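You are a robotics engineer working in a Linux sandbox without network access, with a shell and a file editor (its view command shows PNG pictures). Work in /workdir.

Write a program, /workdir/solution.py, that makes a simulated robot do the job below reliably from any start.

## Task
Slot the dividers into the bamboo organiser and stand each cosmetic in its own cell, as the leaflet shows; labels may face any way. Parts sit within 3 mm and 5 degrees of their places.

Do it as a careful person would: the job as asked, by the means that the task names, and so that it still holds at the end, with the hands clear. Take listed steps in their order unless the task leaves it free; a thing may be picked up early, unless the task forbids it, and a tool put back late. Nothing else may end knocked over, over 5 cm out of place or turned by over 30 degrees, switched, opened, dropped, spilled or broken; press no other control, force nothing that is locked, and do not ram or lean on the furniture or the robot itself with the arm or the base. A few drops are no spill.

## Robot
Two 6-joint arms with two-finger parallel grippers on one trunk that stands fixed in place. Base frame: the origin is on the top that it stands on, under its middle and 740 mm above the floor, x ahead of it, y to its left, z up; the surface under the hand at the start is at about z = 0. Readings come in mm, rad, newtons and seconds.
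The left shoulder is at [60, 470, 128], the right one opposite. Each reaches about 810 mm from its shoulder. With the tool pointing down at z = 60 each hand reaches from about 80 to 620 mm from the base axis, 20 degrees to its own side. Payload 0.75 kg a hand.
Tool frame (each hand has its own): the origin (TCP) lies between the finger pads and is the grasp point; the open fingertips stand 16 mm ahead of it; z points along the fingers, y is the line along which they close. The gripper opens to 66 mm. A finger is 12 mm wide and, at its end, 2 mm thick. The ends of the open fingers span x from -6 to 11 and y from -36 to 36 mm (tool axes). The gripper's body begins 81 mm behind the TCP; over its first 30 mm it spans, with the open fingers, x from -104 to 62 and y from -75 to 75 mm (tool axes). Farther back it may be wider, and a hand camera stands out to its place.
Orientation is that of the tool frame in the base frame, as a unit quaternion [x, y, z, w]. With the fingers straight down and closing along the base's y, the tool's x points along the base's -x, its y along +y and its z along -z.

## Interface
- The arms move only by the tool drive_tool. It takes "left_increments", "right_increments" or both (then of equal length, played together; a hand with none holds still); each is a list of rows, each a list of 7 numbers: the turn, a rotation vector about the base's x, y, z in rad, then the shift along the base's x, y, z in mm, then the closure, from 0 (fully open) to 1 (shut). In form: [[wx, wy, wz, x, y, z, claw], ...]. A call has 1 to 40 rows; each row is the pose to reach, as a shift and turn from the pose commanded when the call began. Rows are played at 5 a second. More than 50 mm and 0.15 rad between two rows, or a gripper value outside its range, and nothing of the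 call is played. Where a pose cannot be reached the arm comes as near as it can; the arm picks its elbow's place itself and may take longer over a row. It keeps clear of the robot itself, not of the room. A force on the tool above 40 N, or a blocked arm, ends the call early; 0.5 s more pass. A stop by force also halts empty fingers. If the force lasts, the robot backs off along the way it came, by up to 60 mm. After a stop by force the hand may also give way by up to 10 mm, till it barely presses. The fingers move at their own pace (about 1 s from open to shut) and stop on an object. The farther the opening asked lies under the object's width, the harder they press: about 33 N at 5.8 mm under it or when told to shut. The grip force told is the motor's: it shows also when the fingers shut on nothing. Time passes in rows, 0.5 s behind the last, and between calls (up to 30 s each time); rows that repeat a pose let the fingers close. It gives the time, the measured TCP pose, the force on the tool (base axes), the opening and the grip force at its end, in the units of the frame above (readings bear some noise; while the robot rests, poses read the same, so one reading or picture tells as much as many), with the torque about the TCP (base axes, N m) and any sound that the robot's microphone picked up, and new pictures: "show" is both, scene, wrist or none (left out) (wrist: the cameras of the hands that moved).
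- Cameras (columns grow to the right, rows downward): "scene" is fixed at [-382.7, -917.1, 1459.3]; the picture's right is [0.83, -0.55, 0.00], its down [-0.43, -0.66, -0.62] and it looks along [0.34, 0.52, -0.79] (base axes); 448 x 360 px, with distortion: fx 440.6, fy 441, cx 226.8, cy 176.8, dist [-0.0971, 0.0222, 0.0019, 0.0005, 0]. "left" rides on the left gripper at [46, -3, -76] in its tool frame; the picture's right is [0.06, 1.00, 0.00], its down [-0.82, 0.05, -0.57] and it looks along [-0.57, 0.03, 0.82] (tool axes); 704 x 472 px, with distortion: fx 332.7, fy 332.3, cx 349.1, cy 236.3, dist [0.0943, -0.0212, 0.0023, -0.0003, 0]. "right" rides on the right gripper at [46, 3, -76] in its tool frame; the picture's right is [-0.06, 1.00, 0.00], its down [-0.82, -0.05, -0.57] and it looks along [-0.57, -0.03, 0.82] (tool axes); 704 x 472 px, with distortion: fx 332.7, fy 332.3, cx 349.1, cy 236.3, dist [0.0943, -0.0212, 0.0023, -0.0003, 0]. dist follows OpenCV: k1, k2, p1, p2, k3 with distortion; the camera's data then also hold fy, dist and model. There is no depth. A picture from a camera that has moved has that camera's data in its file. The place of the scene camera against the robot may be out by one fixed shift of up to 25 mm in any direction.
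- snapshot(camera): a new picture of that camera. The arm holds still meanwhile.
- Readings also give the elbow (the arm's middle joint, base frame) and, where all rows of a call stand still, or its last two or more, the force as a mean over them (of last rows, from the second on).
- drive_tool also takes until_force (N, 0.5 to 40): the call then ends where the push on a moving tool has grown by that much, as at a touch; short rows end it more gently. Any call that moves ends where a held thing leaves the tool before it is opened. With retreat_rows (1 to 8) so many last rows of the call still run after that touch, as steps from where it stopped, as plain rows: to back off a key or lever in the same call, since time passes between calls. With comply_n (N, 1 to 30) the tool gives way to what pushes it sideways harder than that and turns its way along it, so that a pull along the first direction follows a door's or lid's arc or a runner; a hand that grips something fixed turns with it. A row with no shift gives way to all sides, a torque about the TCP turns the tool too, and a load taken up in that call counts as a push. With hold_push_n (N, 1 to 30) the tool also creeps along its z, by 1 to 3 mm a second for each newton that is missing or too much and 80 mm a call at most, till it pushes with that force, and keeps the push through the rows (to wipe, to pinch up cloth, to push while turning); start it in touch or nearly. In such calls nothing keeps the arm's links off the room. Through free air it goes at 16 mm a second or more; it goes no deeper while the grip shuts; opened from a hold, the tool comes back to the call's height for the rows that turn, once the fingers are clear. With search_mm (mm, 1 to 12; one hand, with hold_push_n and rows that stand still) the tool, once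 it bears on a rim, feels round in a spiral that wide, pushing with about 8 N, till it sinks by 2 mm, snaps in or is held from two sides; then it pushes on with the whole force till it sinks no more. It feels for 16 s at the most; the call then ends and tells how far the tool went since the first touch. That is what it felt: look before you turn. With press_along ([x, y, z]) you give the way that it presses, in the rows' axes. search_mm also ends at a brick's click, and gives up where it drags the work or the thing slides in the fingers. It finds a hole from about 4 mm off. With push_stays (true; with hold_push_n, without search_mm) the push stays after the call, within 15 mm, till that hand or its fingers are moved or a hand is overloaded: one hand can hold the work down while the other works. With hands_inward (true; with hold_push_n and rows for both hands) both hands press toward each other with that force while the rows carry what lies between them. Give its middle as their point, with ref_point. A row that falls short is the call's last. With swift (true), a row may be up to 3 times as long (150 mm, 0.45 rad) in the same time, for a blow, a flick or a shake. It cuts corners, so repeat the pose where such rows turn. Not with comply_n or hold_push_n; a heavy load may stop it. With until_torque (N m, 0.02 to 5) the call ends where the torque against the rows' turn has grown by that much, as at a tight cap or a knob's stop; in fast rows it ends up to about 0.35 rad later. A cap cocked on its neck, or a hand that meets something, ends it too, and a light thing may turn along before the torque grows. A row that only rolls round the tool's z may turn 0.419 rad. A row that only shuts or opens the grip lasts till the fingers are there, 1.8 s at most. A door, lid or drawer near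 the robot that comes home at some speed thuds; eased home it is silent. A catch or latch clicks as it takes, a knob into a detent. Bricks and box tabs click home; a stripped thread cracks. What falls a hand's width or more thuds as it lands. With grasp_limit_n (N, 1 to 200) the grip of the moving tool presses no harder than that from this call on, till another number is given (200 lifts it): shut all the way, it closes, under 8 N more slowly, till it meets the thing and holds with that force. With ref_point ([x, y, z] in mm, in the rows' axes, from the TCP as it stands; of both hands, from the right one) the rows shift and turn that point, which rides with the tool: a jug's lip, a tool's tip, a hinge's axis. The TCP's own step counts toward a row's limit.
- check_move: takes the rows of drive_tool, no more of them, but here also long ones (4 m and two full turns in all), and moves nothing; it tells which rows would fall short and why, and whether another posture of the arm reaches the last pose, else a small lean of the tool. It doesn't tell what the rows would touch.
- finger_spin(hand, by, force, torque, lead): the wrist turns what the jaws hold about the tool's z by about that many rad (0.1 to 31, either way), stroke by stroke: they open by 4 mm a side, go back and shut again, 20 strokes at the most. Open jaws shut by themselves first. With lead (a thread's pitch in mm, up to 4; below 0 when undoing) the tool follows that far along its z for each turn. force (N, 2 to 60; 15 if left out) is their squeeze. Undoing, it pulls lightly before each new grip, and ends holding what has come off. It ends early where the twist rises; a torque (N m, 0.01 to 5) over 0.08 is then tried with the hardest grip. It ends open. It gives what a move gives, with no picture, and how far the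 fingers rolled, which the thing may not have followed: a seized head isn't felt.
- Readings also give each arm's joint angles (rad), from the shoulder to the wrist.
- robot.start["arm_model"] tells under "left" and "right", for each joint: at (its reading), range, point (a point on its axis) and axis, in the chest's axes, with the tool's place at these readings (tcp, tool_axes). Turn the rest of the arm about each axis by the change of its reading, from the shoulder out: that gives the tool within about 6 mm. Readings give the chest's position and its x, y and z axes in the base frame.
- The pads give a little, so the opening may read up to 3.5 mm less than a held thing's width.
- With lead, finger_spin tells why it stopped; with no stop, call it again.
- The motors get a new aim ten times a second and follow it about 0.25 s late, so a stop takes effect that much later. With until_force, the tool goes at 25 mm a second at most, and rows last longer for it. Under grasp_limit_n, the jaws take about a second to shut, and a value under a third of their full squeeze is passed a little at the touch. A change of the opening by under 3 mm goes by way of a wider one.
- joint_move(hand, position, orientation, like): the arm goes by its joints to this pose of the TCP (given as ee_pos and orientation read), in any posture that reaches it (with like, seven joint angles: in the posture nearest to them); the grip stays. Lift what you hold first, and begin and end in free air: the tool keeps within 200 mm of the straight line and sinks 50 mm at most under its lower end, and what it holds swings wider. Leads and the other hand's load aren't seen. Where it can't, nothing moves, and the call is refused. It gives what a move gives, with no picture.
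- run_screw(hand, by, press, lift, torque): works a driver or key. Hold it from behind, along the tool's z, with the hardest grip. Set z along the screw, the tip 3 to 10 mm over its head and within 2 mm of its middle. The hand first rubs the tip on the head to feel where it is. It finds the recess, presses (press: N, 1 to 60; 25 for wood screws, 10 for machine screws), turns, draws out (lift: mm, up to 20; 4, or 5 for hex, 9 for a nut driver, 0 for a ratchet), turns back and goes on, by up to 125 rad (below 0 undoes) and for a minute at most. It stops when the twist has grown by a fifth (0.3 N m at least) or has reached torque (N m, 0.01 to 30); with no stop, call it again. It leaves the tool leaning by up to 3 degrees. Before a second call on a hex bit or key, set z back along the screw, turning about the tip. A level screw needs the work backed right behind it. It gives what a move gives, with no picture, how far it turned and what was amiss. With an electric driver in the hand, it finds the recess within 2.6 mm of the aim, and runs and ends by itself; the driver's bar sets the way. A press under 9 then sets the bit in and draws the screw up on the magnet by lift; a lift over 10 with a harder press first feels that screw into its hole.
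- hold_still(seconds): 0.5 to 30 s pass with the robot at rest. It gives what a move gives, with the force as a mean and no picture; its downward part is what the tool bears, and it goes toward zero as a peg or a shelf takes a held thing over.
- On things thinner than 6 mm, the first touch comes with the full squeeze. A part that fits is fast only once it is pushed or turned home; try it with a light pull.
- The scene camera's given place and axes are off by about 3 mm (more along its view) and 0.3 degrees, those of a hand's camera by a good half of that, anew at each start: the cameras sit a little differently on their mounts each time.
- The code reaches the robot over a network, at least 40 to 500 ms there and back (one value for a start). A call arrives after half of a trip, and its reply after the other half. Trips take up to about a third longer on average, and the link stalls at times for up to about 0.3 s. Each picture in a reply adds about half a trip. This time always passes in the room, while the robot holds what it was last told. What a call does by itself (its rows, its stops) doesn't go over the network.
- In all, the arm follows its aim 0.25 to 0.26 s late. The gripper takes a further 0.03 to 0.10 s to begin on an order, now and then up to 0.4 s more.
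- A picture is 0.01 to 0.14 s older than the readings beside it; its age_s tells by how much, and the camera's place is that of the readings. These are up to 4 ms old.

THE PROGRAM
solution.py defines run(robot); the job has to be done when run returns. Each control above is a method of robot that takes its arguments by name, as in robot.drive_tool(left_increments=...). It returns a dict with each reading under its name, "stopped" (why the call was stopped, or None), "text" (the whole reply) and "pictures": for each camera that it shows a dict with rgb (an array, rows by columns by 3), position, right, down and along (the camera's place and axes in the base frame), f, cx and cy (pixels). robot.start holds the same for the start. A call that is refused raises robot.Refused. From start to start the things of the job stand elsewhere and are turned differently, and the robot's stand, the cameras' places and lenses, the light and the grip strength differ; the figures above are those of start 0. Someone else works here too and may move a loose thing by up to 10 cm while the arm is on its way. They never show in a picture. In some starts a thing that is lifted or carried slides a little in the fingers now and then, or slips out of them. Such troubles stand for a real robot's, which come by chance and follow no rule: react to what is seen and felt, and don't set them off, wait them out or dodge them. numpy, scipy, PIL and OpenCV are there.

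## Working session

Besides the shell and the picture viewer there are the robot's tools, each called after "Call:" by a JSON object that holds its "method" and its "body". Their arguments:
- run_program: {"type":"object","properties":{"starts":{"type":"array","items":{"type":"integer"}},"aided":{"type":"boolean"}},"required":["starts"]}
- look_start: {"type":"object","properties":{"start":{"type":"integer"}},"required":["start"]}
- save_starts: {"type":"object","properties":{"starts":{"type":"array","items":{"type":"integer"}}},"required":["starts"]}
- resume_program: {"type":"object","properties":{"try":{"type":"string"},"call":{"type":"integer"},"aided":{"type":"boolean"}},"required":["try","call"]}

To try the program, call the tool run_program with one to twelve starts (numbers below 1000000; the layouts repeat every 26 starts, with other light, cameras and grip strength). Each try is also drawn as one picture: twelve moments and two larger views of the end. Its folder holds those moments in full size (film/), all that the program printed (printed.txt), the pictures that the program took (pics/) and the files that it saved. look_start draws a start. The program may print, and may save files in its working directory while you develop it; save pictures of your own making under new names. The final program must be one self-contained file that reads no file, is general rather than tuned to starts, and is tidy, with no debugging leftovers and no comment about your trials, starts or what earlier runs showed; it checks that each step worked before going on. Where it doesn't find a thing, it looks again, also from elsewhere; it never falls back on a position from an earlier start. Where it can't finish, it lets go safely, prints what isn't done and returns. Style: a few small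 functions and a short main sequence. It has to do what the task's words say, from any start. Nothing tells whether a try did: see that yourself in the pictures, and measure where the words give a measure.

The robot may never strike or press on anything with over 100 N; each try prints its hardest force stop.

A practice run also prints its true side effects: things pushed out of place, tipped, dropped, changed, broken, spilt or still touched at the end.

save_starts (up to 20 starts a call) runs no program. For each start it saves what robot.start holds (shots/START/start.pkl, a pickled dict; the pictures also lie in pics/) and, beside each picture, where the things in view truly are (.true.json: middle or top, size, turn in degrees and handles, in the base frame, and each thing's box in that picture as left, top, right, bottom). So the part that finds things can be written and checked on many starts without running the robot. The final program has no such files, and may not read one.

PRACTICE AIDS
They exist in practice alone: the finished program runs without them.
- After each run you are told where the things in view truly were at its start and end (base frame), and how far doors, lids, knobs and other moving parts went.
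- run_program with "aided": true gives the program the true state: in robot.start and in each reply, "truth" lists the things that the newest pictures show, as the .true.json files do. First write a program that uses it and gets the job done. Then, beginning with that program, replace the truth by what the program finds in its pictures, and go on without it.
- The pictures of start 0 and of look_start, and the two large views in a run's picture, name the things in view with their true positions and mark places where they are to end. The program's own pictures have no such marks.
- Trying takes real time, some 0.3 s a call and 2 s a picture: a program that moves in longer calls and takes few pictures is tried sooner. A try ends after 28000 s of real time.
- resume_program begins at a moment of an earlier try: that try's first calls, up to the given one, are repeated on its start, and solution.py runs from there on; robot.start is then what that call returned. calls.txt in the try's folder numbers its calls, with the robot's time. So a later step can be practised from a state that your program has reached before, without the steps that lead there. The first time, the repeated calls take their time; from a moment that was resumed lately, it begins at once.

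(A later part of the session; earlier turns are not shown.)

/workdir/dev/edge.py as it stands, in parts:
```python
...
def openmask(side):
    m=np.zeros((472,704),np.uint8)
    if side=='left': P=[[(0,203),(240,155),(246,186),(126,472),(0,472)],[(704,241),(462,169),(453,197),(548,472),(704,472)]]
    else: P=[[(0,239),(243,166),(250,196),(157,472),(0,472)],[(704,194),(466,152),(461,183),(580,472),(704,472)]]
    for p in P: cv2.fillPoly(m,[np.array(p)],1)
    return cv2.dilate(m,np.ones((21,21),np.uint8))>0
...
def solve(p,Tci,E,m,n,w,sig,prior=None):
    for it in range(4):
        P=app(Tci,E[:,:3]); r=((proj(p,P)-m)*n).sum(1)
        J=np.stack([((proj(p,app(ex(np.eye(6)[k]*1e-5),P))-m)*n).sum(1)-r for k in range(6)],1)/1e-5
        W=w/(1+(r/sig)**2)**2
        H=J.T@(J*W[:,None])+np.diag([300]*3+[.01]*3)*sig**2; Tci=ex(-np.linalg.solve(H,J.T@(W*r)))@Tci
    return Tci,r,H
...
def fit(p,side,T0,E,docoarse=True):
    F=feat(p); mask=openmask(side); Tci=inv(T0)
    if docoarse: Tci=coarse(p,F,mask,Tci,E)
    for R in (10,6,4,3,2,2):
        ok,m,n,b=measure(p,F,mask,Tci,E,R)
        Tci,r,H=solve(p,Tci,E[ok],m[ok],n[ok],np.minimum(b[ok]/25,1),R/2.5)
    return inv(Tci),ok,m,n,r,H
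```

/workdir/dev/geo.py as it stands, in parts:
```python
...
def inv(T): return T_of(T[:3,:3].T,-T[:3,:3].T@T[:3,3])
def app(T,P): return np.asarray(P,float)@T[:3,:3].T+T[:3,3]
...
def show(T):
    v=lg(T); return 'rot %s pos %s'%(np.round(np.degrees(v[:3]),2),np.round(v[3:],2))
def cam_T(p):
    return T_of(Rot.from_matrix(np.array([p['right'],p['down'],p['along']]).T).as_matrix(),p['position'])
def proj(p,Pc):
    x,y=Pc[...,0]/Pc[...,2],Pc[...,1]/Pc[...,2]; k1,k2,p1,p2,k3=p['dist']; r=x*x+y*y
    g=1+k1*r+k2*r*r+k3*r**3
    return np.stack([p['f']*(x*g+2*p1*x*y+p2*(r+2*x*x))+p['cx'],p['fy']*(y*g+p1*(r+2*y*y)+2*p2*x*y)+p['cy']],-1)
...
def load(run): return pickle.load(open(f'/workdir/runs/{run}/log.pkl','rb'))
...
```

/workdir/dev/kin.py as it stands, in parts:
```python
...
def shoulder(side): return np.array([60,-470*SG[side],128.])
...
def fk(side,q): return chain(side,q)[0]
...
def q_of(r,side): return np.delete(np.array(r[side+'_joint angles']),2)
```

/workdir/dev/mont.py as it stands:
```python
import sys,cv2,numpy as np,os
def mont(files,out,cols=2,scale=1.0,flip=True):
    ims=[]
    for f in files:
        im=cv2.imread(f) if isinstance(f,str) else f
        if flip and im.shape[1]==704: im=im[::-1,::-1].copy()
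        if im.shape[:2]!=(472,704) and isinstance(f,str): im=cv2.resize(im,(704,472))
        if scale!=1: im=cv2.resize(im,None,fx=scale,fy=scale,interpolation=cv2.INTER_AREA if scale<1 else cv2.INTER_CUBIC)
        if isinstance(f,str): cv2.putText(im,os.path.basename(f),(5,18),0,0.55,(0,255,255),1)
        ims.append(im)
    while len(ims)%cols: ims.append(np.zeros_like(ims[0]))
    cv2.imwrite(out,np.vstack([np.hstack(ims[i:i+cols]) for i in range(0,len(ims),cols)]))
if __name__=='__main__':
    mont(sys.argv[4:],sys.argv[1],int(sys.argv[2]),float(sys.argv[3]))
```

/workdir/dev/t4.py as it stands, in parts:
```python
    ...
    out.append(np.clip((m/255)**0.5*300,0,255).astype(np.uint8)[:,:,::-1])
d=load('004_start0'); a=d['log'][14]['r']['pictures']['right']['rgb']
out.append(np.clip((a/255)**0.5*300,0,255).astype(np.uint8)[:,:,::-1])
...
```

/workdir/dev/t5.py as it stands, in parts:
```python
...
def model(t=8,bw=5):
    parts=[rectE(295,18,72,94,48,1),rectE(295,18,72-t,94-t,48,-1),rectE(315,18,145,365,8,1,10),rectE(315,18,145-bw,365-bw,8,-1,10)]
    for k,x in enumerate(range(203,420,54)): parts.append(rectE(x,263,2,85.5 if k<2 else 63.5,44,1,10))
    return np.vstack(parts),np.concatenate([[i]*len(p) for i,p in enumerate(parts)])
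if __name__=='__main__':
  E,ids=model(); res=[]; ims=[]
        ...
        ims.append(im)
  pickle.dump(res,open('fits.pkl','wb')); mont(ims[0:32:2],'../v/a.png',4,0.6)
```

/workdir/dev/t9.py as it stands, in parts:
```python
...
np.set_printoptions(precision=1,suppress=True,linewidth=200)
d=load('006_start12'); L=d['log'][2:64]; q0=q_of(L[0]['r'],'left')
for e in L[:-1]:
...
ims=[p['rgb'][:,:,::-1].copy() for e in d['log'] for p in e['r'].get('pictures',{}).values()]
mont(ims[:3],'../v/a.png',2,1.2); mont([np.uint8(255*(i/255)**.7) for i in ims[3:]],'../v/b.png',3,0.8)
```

View /workdir/v/a.png

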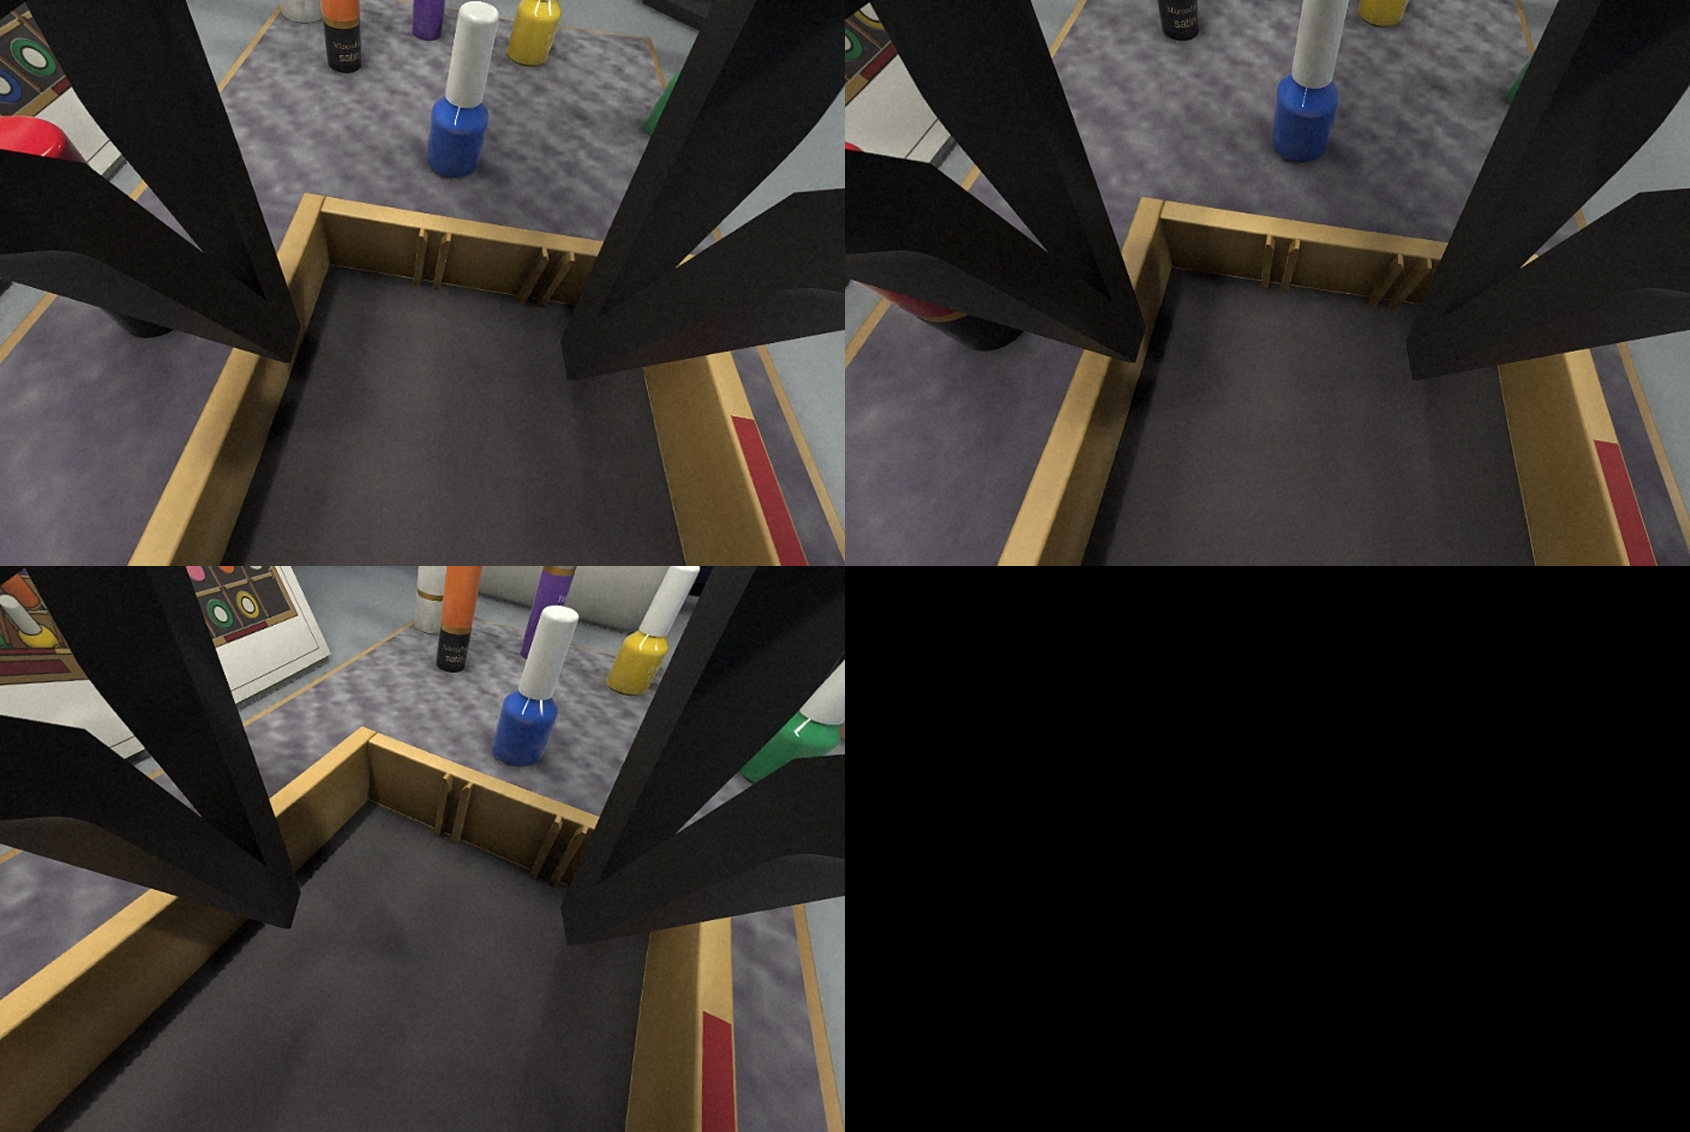

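View /workdir/v/b.png

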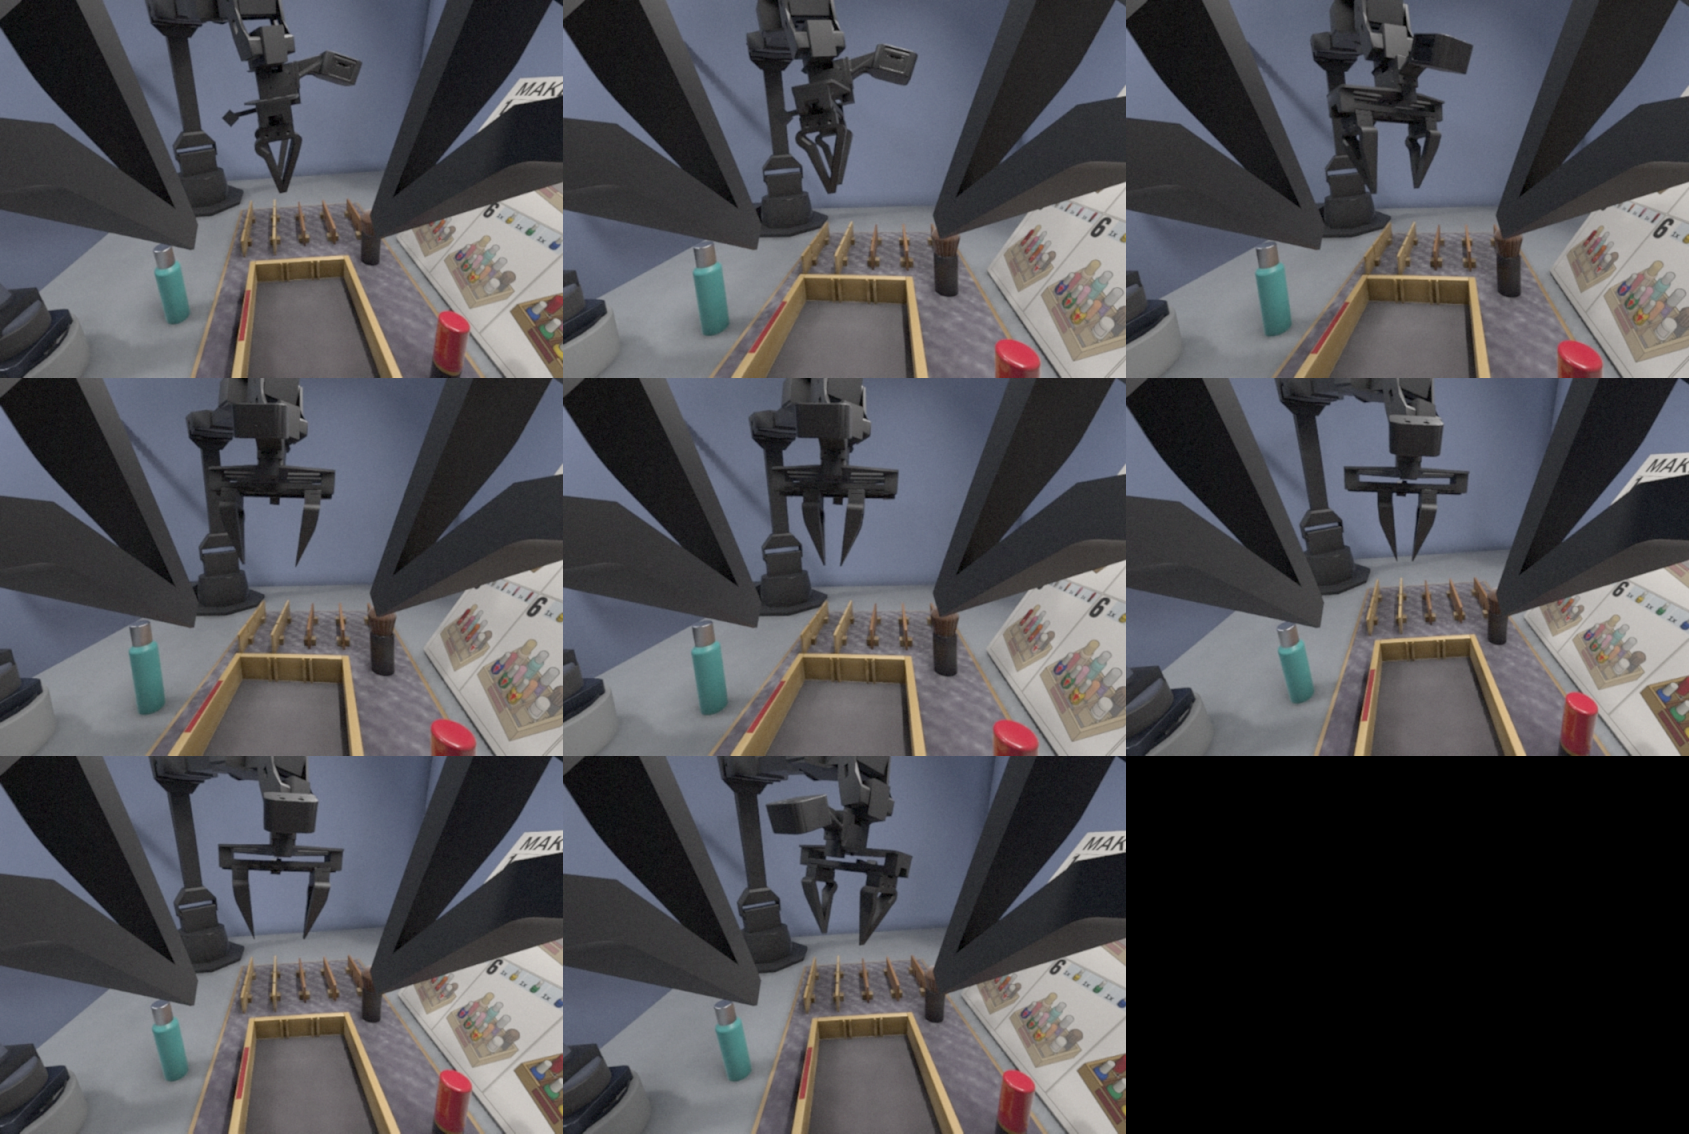

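```bash
cd /workdir/dev; cat > t10.py <<'EOF'
from edge import *
from kin import *
from t5 import model
from mont import mont
def rectify(p,T,O,U,V,ur,vr,S,gridstep=10,gam=.6):
    u=np.arange(ur[0],ur[1],1/S); v=np.arange(vr[1],vr[0],-1/S); P=np.array(O)+u[None,:,None]*np.array(U)+v[:,None,None]*np.array(V)
    uv=proj(p,app(inv(T),P)).astype(np.float32)
    im=cv2.remap(np.uint8(255*(p['rgb'][:,:,::-1]/255)**gam),uv[...,0],uv[...,1],cv2.INTER_CUBIC); ov=im.copy()
    for a in range(int(np.ceil(ur[0]/gridstep))*gridstep,ur[1],gridstep):
        x=int(round((a-ur[0])*S)); cv2.line(ov,(x,0),(x,im.shape[0]),(0,255,255)); cv2.putText(im,str(a),(x-8,im.shape[0]-3),0,.33,(0,255,0))
    for a in range(int(np.ceil(vr[0]/gridstep))*gridstep,vr[1],gridstep):
        y=int(round((vr[1]-a)*S)); cv2.line(ov,(0,y),(im.shape[1],y),(0,255,255)); cv2.putText(im,str(a),(0,y+3),0,.33,(0,255,0))
    return cv2.addWeighted(im,.8,ov,.2,0)
if __name__=='__main__':
    d=load('006_start12'); off={'left':np.radians([-1.69,-.21,-.22,3.54,1.23,2.49])}
    E,_=model(); ims=[]; pics=[]
    for e in d['log']:
        if e['side']=='left': ql=q_of(e['r'],'left')
        for s,p in e['r'].get('pictures',{}).items():
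            T,ok,m,n,r,H=fit(p,s,cam_T(p),E); pics.append((p,T,fk('left',ql+off['left']))); print(s,(abs(r)<1).mean(),show(inv(cam_T(p))@T))
    p,T,G=pics[3]; a=rectify(p,inv(G)@T,(0,0,0),(-1,0,0),(0,0,-1),(-100,140),(-30,240),3.3)
    p,T,G=pics[9]; b=rectify(p,inv(G)@T,(0,0,0),(0,1,0),(0,0,-1),(-120,120),(-30,240),3.3)
    cv2.imwrite('../v/a.png',np.hstack([a,b]))
    p,T,G=pics[1]; a=rectify(p,T,(295,18-86+4,0),(-1,0,0),(0,0,1),(-40,40),(5,55),10,2,.8)
    p,T,G=pics[0]; b=rectify(p,T,(295,18-86,0),(-1,0,0),(0,0,1),(-70,10),(5,55),10,2,.8)
    d=load('004_start0'); p=d['log'][14]['r']['pictures']['right']; T=fit(p,'right',cam_T(p),E)[0]
    p=d['log'][8]['r']['pictures']['right']; T=fit(p,'right',cam_T(p),E)[0]
    c=rectify(p,T,(295,18,48),(0,-1,0),(1,0,0),(40,120),(-50,0),10,2,.8)
    p=d['log'][18]['r']['pictures']['left']; T=fit(p,'left',cam_T(p),E)[0]
    e=rectify(p,T,(255,263,0),(0,-1,0),(0,0,1),(-20,60),(0,50),10,2,.8)
    p=d['log'][19]['r']['pictures']['left']; T=fit(p,'left',cam_T(p),E)[0]
    f=rectify(p,T,(363,263,0),(0,-1,0),(0,0,1),(-10,70),(0,50),10,2,.7)
    mont([a,b,c,e,f],'../v/b.png',2,1,False)
EOF
python3 t10.py
```

```text
left 0.9193548387096774 rot [-0.77 -0.4  -5.44] pos [ 2.13 -4.05 -5.24]
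left 0.8924731182795699 rot [-1.2  -1.45 -4.66] pos [ 5.05 -5.86 -4.26]
left 0.88 rot [ 0.1   0.16 -6.26] pos [ 4.4  -1.79 -3.52]
right 0.9041394335511983 rot [-0.02  1.26 -0.47] pos [-3.   -2.11 -3.14]
right 0.8902147971360382 rot [-0.14  1.06 -1.09] pos [ 0.62 -1.28 -2.61]
right 0.8872901678657075 rot [-0.13  1.05 -1.08] pos [ 0.68 -1.25 -2.65]
right 0.8815165876777251 rot [-0.2   1.07 -1.1 ] pos [ 0.72 -1.46 -2.78]
right 0.8883610451306413 rot [-0.17  1.08 -1.08] pos [ 0.65 -1.28 -2.68]
right 0.9364035087719298 rot [-0.07  1.25 -0.6 ] pos [-2.41 -2.27 -3.29]
right 0.9208791208791208 rot [-0.08  1.25 -0.6 ] pos [-2.42 -2.49 -3.4 ]
right 0.9403973509933775 rot [-0.13  1.22 -0.64] pos [-2.15 -2.71 -3.66]
```

View /workdir/v/a.png

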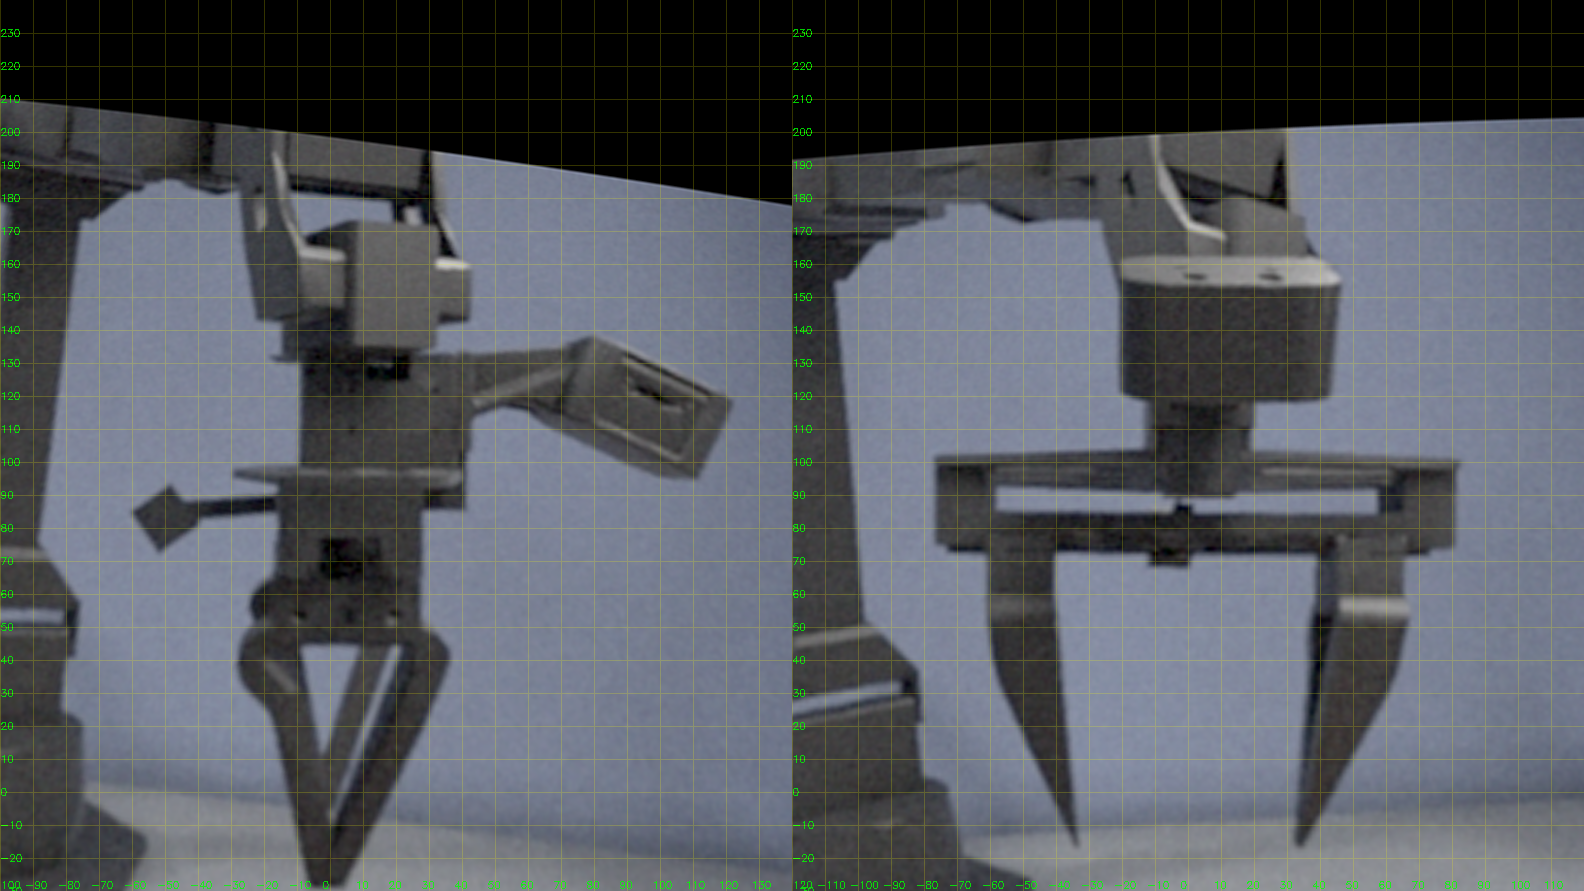

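View /workdir/v/b.png

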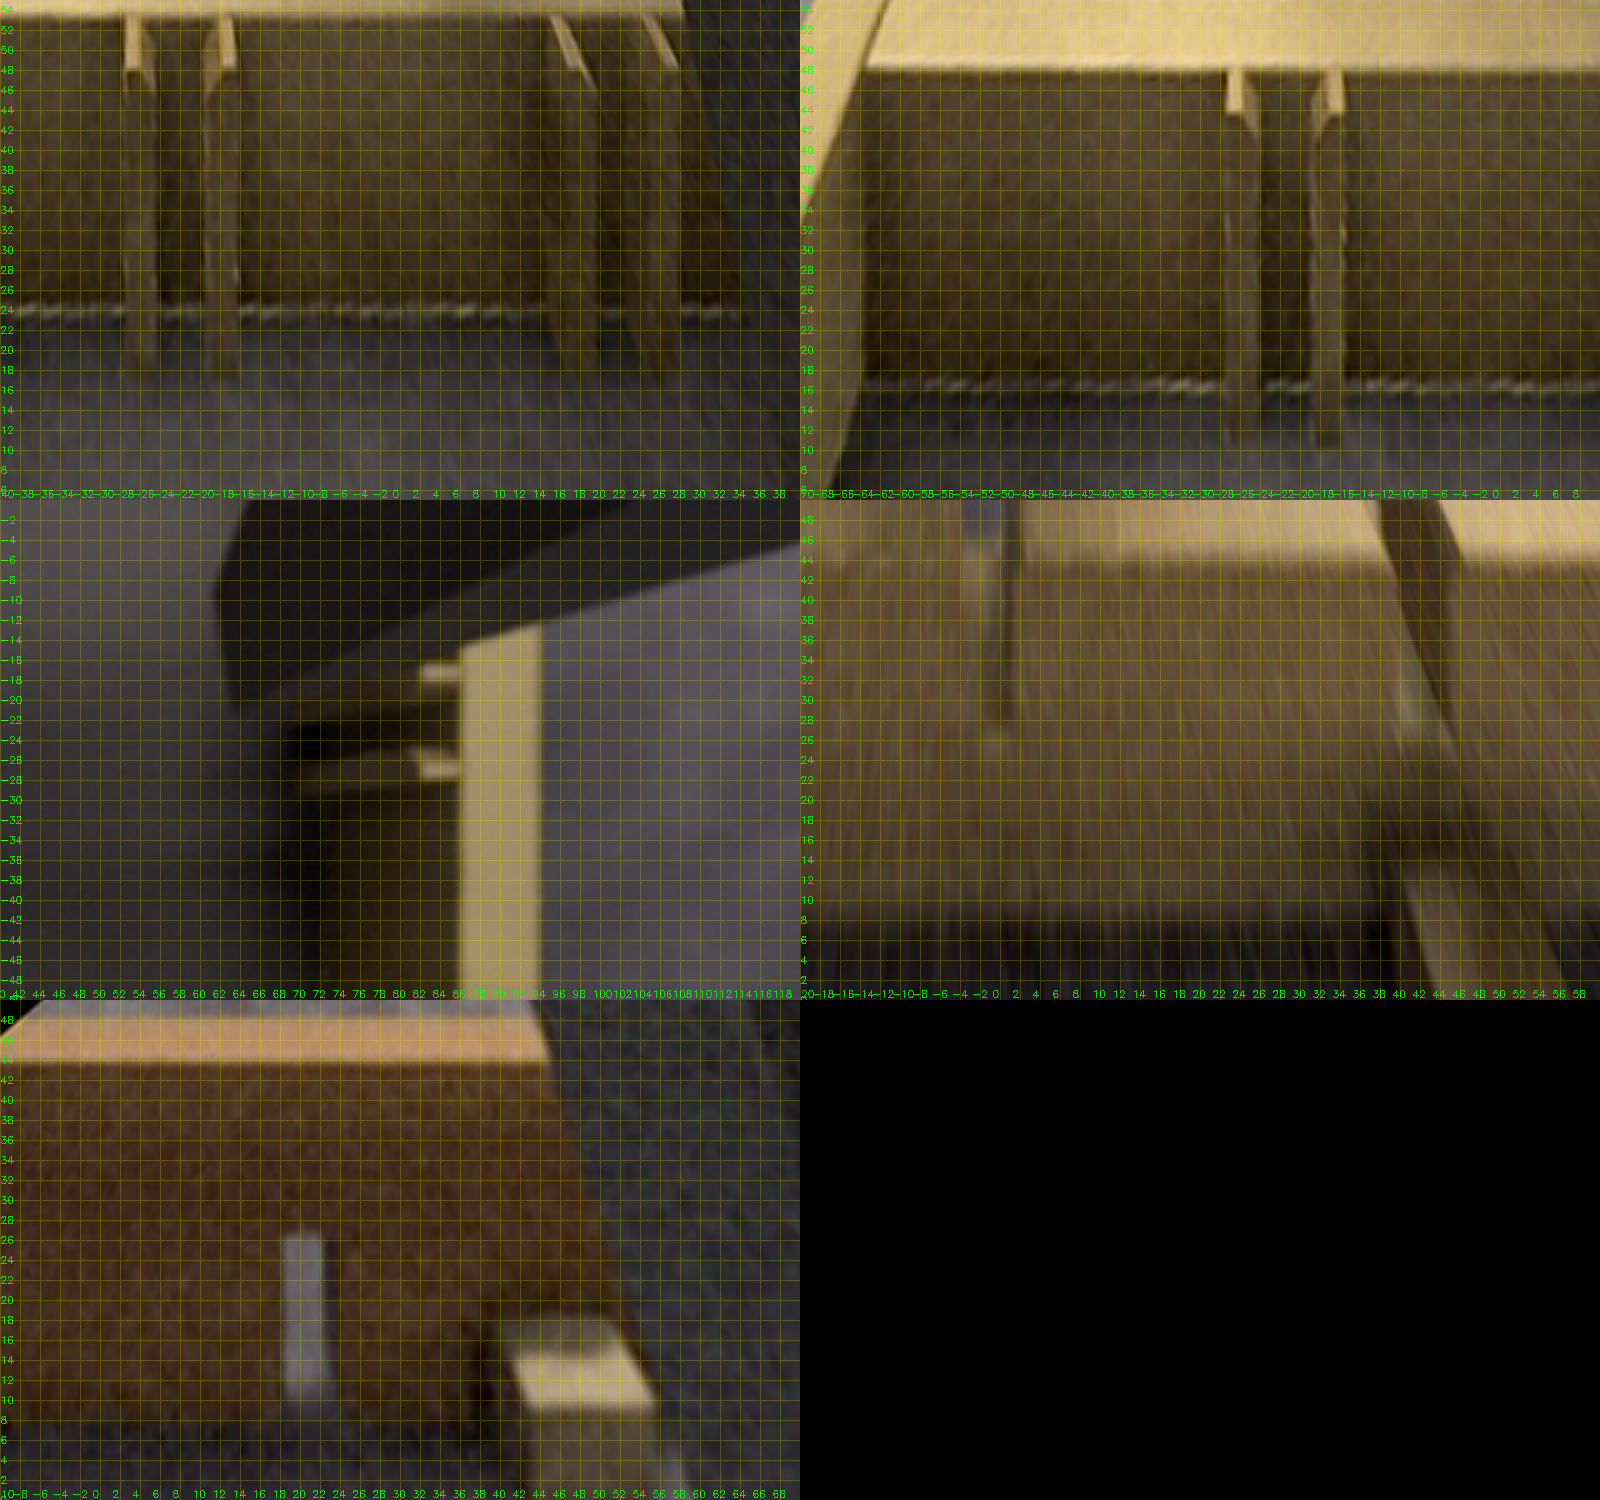

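```bash
mkdir -p /workdir/src; cd /workdir; cat > src/a_core.py <<'EOF'
"""Build the make-up organiser as its leaflet shows: dividers first, then the cosmetics row by row.

Lengths are in mm. A pose is a 4 x 4 matrix in the base frame; most helpers take stacks of them.
"""
import cv2
import numpy as np
from numpy.linalg import inv, norm
from scipy.spatial.transform import Rotation


class Trouble(Exception):
    """A step did not work out."""


# ---------------------------------------------------------------- poses

def shift(x=0.0, y=0.0, z=0.0):
    x, y, z = np.broadcast_arrays(x, y, z)
    pose = np.tile(np.eye(4), x.shape + (1, 1))
    pose[..., :3, 3] = np.stack([x, y, z], -1)
    return pose


def turn(axis, angle):
    i, j = {"x": (1, 2), "y": (2, 0), "z": (0, 1)}[axis]
    pose = np.tile(np.eye(4), np.shape(angle) + (1, 1))
    pose[..., i, i] = pose[..., j, j] = np.cos(angle)
    pose[..., j, i], pose[..., i, j] = np.sin(angle), -np.sin(angle)
    return pose


def flat(x, y, yaw, z=0.0):
    return shift(x, y, z) @ turn("z", yaw)


def twist(step):
    """The pose of a rotation vector followed by a shift."""
    pose = np.eye(4)
    pose[:3, :3], pose[:3, 3] = cv2.Rodrigues(np.array(step[:3], float))[0], step[3:]
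    return pose


def step_between(start, end):
    """Rotation vector and shift, in base axes, that lead from one pose to another."""
    rotation = Rotation.from_matrix(end[:3, :3] @ start[:3, :3].T).as_rotvec()
    return np.r_[rotation, end[:3, 3] - start[:3, 3]]


def stepped(pose, step):
    moved = twist(step)
    moved[:3, :3], moved[:3, 3] = moved[:3, :3] @ pose[:3, :3], pose[:3, 3] + step[3:]
    return moved


def carry(pose, points):
    return np.asarray(points, float) @ np.swapaxes(pose[..., :3, :3], -1, -2) + pose[..., None, :3, 3]


def unit(vectors):
    return vectors / (norm(vectors, axis=-1, keepdims=True) + 1e-12)


deg = np.radians
DOWN = turn("y", np.pi)

EOF
cat > src/b_arm.py <<'EOF'

# ---------------------------------------------------------------- arms

UPPER_ARM, FOREARM, HAND, OPENING = shift(59.55, 0, 300), 300.0, 199.7, 66.0
JOINT_LOW = np.array([-2.95, -1.7, 0.36, -2.0, 0.35, -2.95])
JOINT_HIGH = np.array([2.95, 1.17, 2.95, 2.0, 2.13, 2.95])
FRICTION = np.array([0.0045, 0.011, 0.0055, 0.0015, 0.001, 0.005])
LEVER = np.array([200.0, 200.0, 200.0, 1.0, 1.0, 1.0])


class Arm:
    """One arm in true coordinates: its readings plus the joint offsets found from pictures."""

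    def __init__(self, robot, side):
        self.robot, self.side, self.sign = robot, side, 1 if side == "right" else -1
        self.shoulder = shift(60, -470 * self.sign, 128)
        self.offset, self.closure = np.zeros(6), 0.0
        self.read(robot.start)
        self.aim = self.tool_at(self.motors - self.sag(self.motors))

    def links(self, q):
        """Poses of the elbow, the wrist and the tool."""
        q, sign = np.moveaxis(q, -1, 0), self.sign
        elbow = self.shoulder @ turn("z", sign * q[0]) @ turn("y", q[1]) @ UPPER_ARM @ turn("y", q[2])
        wrist = elbow @ shift(z=FOREARM) @ turn("z", sign * q[3]) @ turn("y", q[4])
        return elbow, wrist, wrist @ turn("z", sign * q[5]) @ shift(z=HAND)

    def tool_at(self, q):
        return self.links(q)[2]

    def joints_for(self, tool):
        wrist = tool[..., :3, 3] - HAND * tool[..., :3, 2] - self.shoulder[:3, 3]
        x, y, z = np.moveaxis(wrist, -1, 0)
        upper, crank = norm(UPPER_ARM[:3, 3]), np.arctan2(UPPER_ARM[0, 3], UPPER_ARM[2, 3])
        bend = np.arccos(np.clip((x * x + y * y + z * z - upper ** 2 - FOREARM ** 2) / (2 * upper * FOREARM), -1, 1))
        waist = np.arctan2(y, x)
        lean = np.arctan2(np.hypot(x, y), z) - np.arctan2(FOREARM * np.sin(bend), upper + FOREARM * np.cos(bend))
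        rest = turn("y", -lean - bend) @ turn("z", -waist) @ tool
        return np.stack([self.sign * waist, lean - crank, bend + crank,
                         self.sign * np.arctan2(rest[..., 1, 2], rest[..., 0, 2]),
                         np.arccos(np.clip(rest[..., 2, 2], -1, 1)),
                         self.sign * np.arctan2(rest[..., 2, 1], -rest[..., 2, 0])], -1)

    def slack(self, q):
        """How far the joints stay inside their useful range, in rad."""
        motors = q - self.offset
        return np.minimum(motors - JOINT_LOW, JOINT_HIGH - motors).min(-1)

    def sag(self, q):
        """How far the soft joints give under the arm's own weight."""
        outward = [np.cos(q[0]), self.sign * np.sin(q[0]), 0]
        elbow, wrist, tool = ((link - self.shoulder)[:3, 3] @ outward for link in self.links(q))
        outer = 0.45 * (elbow + wrist) + 0.5 * wrist + 0.4 * tool
        return np.array([0, 2.7e-5 * (0.4 * elbow + outer), 1.9e-5 * (outer - 1.8 * elbow), 0, 0, 0])

    def read(self, reply):
        """Take the motor angles from the coarse joint readings, refined by the finer tool reading."""
        tool = shift(*reply[self.side + "_ee_pos"])
        tool[:3, :3] = Rotation.from_quat(reply[self.side + "_orientation"]).as_matrix()
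        q = np.delete(reply[self.side + "_joint angles"], 2)
        here = self.tool_at(q)
        slopes = np.array([step_between(here, near) for near in self.tool_at(q + 1e-4 * np.eye(6))]) * LEVER / 1e-4
        self.motors = q + np.linalg.solve(slopes @ slopes.T + 4e4 * np.eye(6), slopes @ (step_between(here, tool) * LEVER))
        self.gap, self.force = reply[self.side + "_finger_gap"], np.array(reply[self.side + "_force"])

    @property
    def q(self):
        return self.motors + self.offset

    @property
    def tool(self):
        return self.tool_at(self.q)

    def send(self, aims, closures, **options):
        """Play commanded poses; raises Trouble if the robot ends the call early."""
        for first in range(0, len(aims), 40):
            part = list(zip(aims, closures))[first:first + 40]
            rows = [[*map(float, step_between(self.aim, aim)), float(closure)] for aim, closure in part]
            reply = self.robot.drive_tool(**{self.side + "_increments": rows}, **options)
            self.read(reply)
            self.aim, self.closure = part[-1]
            if reply["stopped"] or "out of reach" in reply["text"]:
                self.aim = self.tool_at(self.motors - self.sag(self.motors))
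                raise Trouble(f"the {self.side} arm stopped short ({reply['stopped'] or 'out of reach'})")

    def follow(self, path, pace=30.0, learn=0.5):
        """Go through joint angles at pace mm a row, pushing through the joints' friction and then easing off.

        The share learn of the miss at the end is put down to an error in the commanded pose.
        """
        goals, last = [], self.q
        for q in path:
            span = step_between(self.tool_at(last), self.tool_at(q))
            count = int(max(norm(span[3:]) / pace, np.abs(q - last).sum() * 150 / pace, np.abs(q - last).max() * 300 / pace)) + 1
            push = FRICTION * np.clip((q - last) / 0.0015, -1, 1)
            goals += [(goal, push) for goal in np.linspace(last, q, count + 1)[1:]]
            last = q
        goals += [goals[-1]] * 2 + [(last, 0)]
        aims = [self.tool_at(q - self.offset - self.sag(q) + push) for q, push in goals]
        self.send(aims, [self.closure] * len(aims))
        miss = step_between(self.tool_at(last - self.offset), self.tool_at(self.motors))
        self.aim = stepped(self.aim, learn * miss)
        return miss

    def line(self, goal, start=None):
        """Joint angles along the straight way to a tool pose."""
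        start = self.tool if start is None else start
        step = step_between(start, goal)
        count = int(norm(step * LEVER) / 15) + 1
        return self.joints_for(np.array([stepped(start, step * k / count) for k in range(1, count + 1)]))

    def glide(self, goal, pace=15.0, learn=0.5):
        return self.follow(self.line(goal), pace, learn)

    def settle(self, goal, within=1.0, tries=6):
        """Repeat the move to a tool pose until the readings agree with it."""
        for _ in range(tries):
            if norm(step_between(goal, self.tool) * LEVER * [0.4, 0.4, 0.4, 1, 1, 1]) < within:
                return
            self.glide(goal)

    def set_gap(self, gap, rows=1):
        """Open or shut the fingers without moving the hand."""
        closures = np.linspace(self.closure, np.clip(1 - gap / OPENING, 0, 1), rows + 1)[1:]
        self.send([self.aim] * (rows + 1), [*closures, closures[-1]])

EOF
cat > dev/lib.py <<'EOF'
import glob,sys,pickle,json,os
sys.path.insert(0,'/workdir/dev')
for _f in sorted(glob.glob('/workdir/src/[a-y]_*.py')): exec(compile(open(_f).read(),_f,'exec'))
np.set_printoptions(precision=2,suppress=True,linewidth=200)
class Fake:
    def __init__(s,start): s.start=start
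def shot(n): return pickle.load(open(f'/workdir/shots/{n}/start.pkl','rb'))
EOF
cat > dev/cover.py <<'EOF'
from lib import *
from edge import openmask
st=shot(0); arms={s:Arm(Fake(st),s) for s in('left','right')}
def camT(p):
    T=shift(*p['position']); T[:3,:3]=Rotation.from_matrix(np.array([p['right'],p['down'],p['along']]).T).as_matrix(); return T
M={s:inv(a.tool)@camT(st['pictures'][s]) for s,a in arms.items()}; masks={s:cv2.dilate(openmask(s).astype(np.uint8),np.ones((15,15)))>0 for s in arms}
G=np.array([(x,y) for x in range(40,601,20) for y in range(-480,261,20) if not(x>520 and y>-170) and np.hypot(x-60,y+470)>100 and not(y<-420 and x>330)])
def sees(s,T,P):
    C=T@M[s]; c=carry(inv(C),P); uv=c[:,:2]/np.maximum(c[:,2:],1); uv=uv*(1+.0943*(uv**2).sum(1,keepdims=True))*332.5+[349,236]
    ok=(c[:,2]>1)&(uv>12).all(1)&(uv<[692,460]).all(1); ok[ok]&=~masks[s][uv[ok,1].astype(int),uv[ok,0].astype(int)]
    return ok
def vis(s,T):
    ok=np.ones(len(G),bool)
    for z in (5,80): ok&=sees(s,T,np.c_[G,np.full(len(G),z)])
    d=(T@M[s])[:3,3]-np.c_[G,np.full(len(G),40)]; r=norm(d,axis=1)
    return ok*np.clip((560-r)/200,0,1),unit(d)
rng=np.random.default_rng(0); C=[]
for s,a in arms.items():
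    for k in range(9000):
        v=(10*rng.integers(12,46),-a.sign*10*rng.integers(-6,42),10*rng.integers(20,30),15*rng.integers(-12,13),5*rng.integers(-2,6))
        T=flat(v[0],v[1],deg(v[3]),v[2])@turn('y',deg(v[4]))@DOWN; q=a.joints_for(T)
        if a.slack(q)<.1 or abs(q[5])>2.5: continue
        P=carry(T,[(-118,0,-110),(0,77,-90),(0,-77,-90),(62,0,-80),(0,0,-200)])
        if P[:,0].max()>490 or np.hypot(*P[:,:2].T).min()<120: continue
        C.append((s,v,T,*vis(s,T)))
print(len(C))
def score(ch):
    I=np.zeros((len(G),3,3))
    for c in ch: I+=c[3][:,None,None]*(np.eye(3)-c[4][:,:,None]*c[4][:,None])
    return I
def val(I): 
    d=np.linalg.det(I+.05*np.eye(3)); return (d/(d+2.0)).sum(-1)
rim=np.array([(x,y,48) for x in(225,415) for y in(-110,150)])
first={s:max([c for c in C if c[0]==s and abs(c[1][3])<=30],key=lambda c:sees(s,c[2],np.array([(x,y,48) for x in range(215,430,20) for y in range(-130,170,20)])).sum()) for s in arms}
ch=list(first.values()); Is=np.array([score([c]) for c in C],np.float32)
for k in range(12): ch.append(C[int(np.argmax(val(score(ch)+Is)))])
for rep in range(2):
    for k in range(2,len(ch)): ch[k]=C[int(np.argmax(val(score(ch[:k]+ch[k+1:])+Is)))]
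for c in ch: print(c[0],tuple(map(int,c[1])),arms[c[0]].joints_for(c[2]))
n=sum((c[3]>0.2)*1 for c in ch); im=np.full((29,38),' ')
for (x,y),k in zip(G,n): im[(600-x)//20,(260-y)//20]=str(min(k,9))
print('\n'.join(''.join(r) for r in im))
EOF
cd dev; time python3 cover.py
```

```text
9302
left (140, 140, 250, -30, 10) [1.26 0.02 1.49 0.12 1.76 0.76]
right (140, -130, 220, 30, 10) [1.27 0.05 1.55 0.12 1.67 0.75]
left (440, 210, 290, 180, 15) [ 0.67  0.24  1.07 -0.16  1.62 -2.5 ]
left (350, 50, 270, 180, 20) [ 1.09  0.47  0.8  -0.31  1.7  -2.12]
right (130, -320, 290, 75, 15) [ 1.18 -0.45  1.82 -0.04  2.03 -0.15]
right (160, -140, 280, 0, 20) [1.1  0.05 1.38 0.32 1.86 1.17]
right (420, -380, 270, 105, 15) [ 0.38  0.06  1.39 -0.26  1.73 -1.49]
right (190, -390, 200, 15, 0) [ 0.55 -0.7   2.26 -0.    1.58  0.29]
left (190, 20, 270, 0, 15) [1.19 0.54 0.66 0.27 2.03 1.3 ]
left (440, 220, 240, -165, 10) [ 0.64  0.26  1.2  -0.14  1.58 -2.25]
right (120, -210, 200, -30, 0) [ 1.34 -0.3   1.98 -0.    1.46  1.87]
left (130, 270, 210, -30, 0) [ 1.23 -0.49  2.1  -0.    1.53  0.71]
right (410, -390, 240, 150, 10) [ 0.3  -0.08  1.64 -0.13  1.47 -2.32]
right (440, -140, 280, -180, 15) [ 0.79  0.44  0.79 -0.19  1.72 -2.4 ]
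                      0000000222222   
                      0000111122222   
                      0111211122222   
                      1123222112222   
22224454454443433222322334433312222   
23444455655544443334444434444444322   
33344455666555343344433445555555443   
33344456666667777666555344455555544   
33445656566677777766555444555555544   
44445655554467777877545444444356544   
44444674445556676876644544444445544   
44444665555556669876655454445445554   
44443456655556668766655454554445555   
33333566665555777766643355554445445   
33333556765556767766643455544434444332
33333457766555567666545455444334444332
33333445776645676665655655434334444332
33333445676565675556655666334334444311
33333455556567665766655664533334444212
43333455455567756676655765553234443322
55445554455666664778775665554344333221
55555555555655665788866866666443333111
55554555665665565687777766665334442000
5554555566577644566667776766543332    
355555556666655556655656655444333     
34466665555444445555445455554333      
23343444343455554444322233444444      
10022223323433444432222112224444      
00000110011233331000000000012333      
real	0m52.935s
user	0m46.206s
sys	0m4.486s
```

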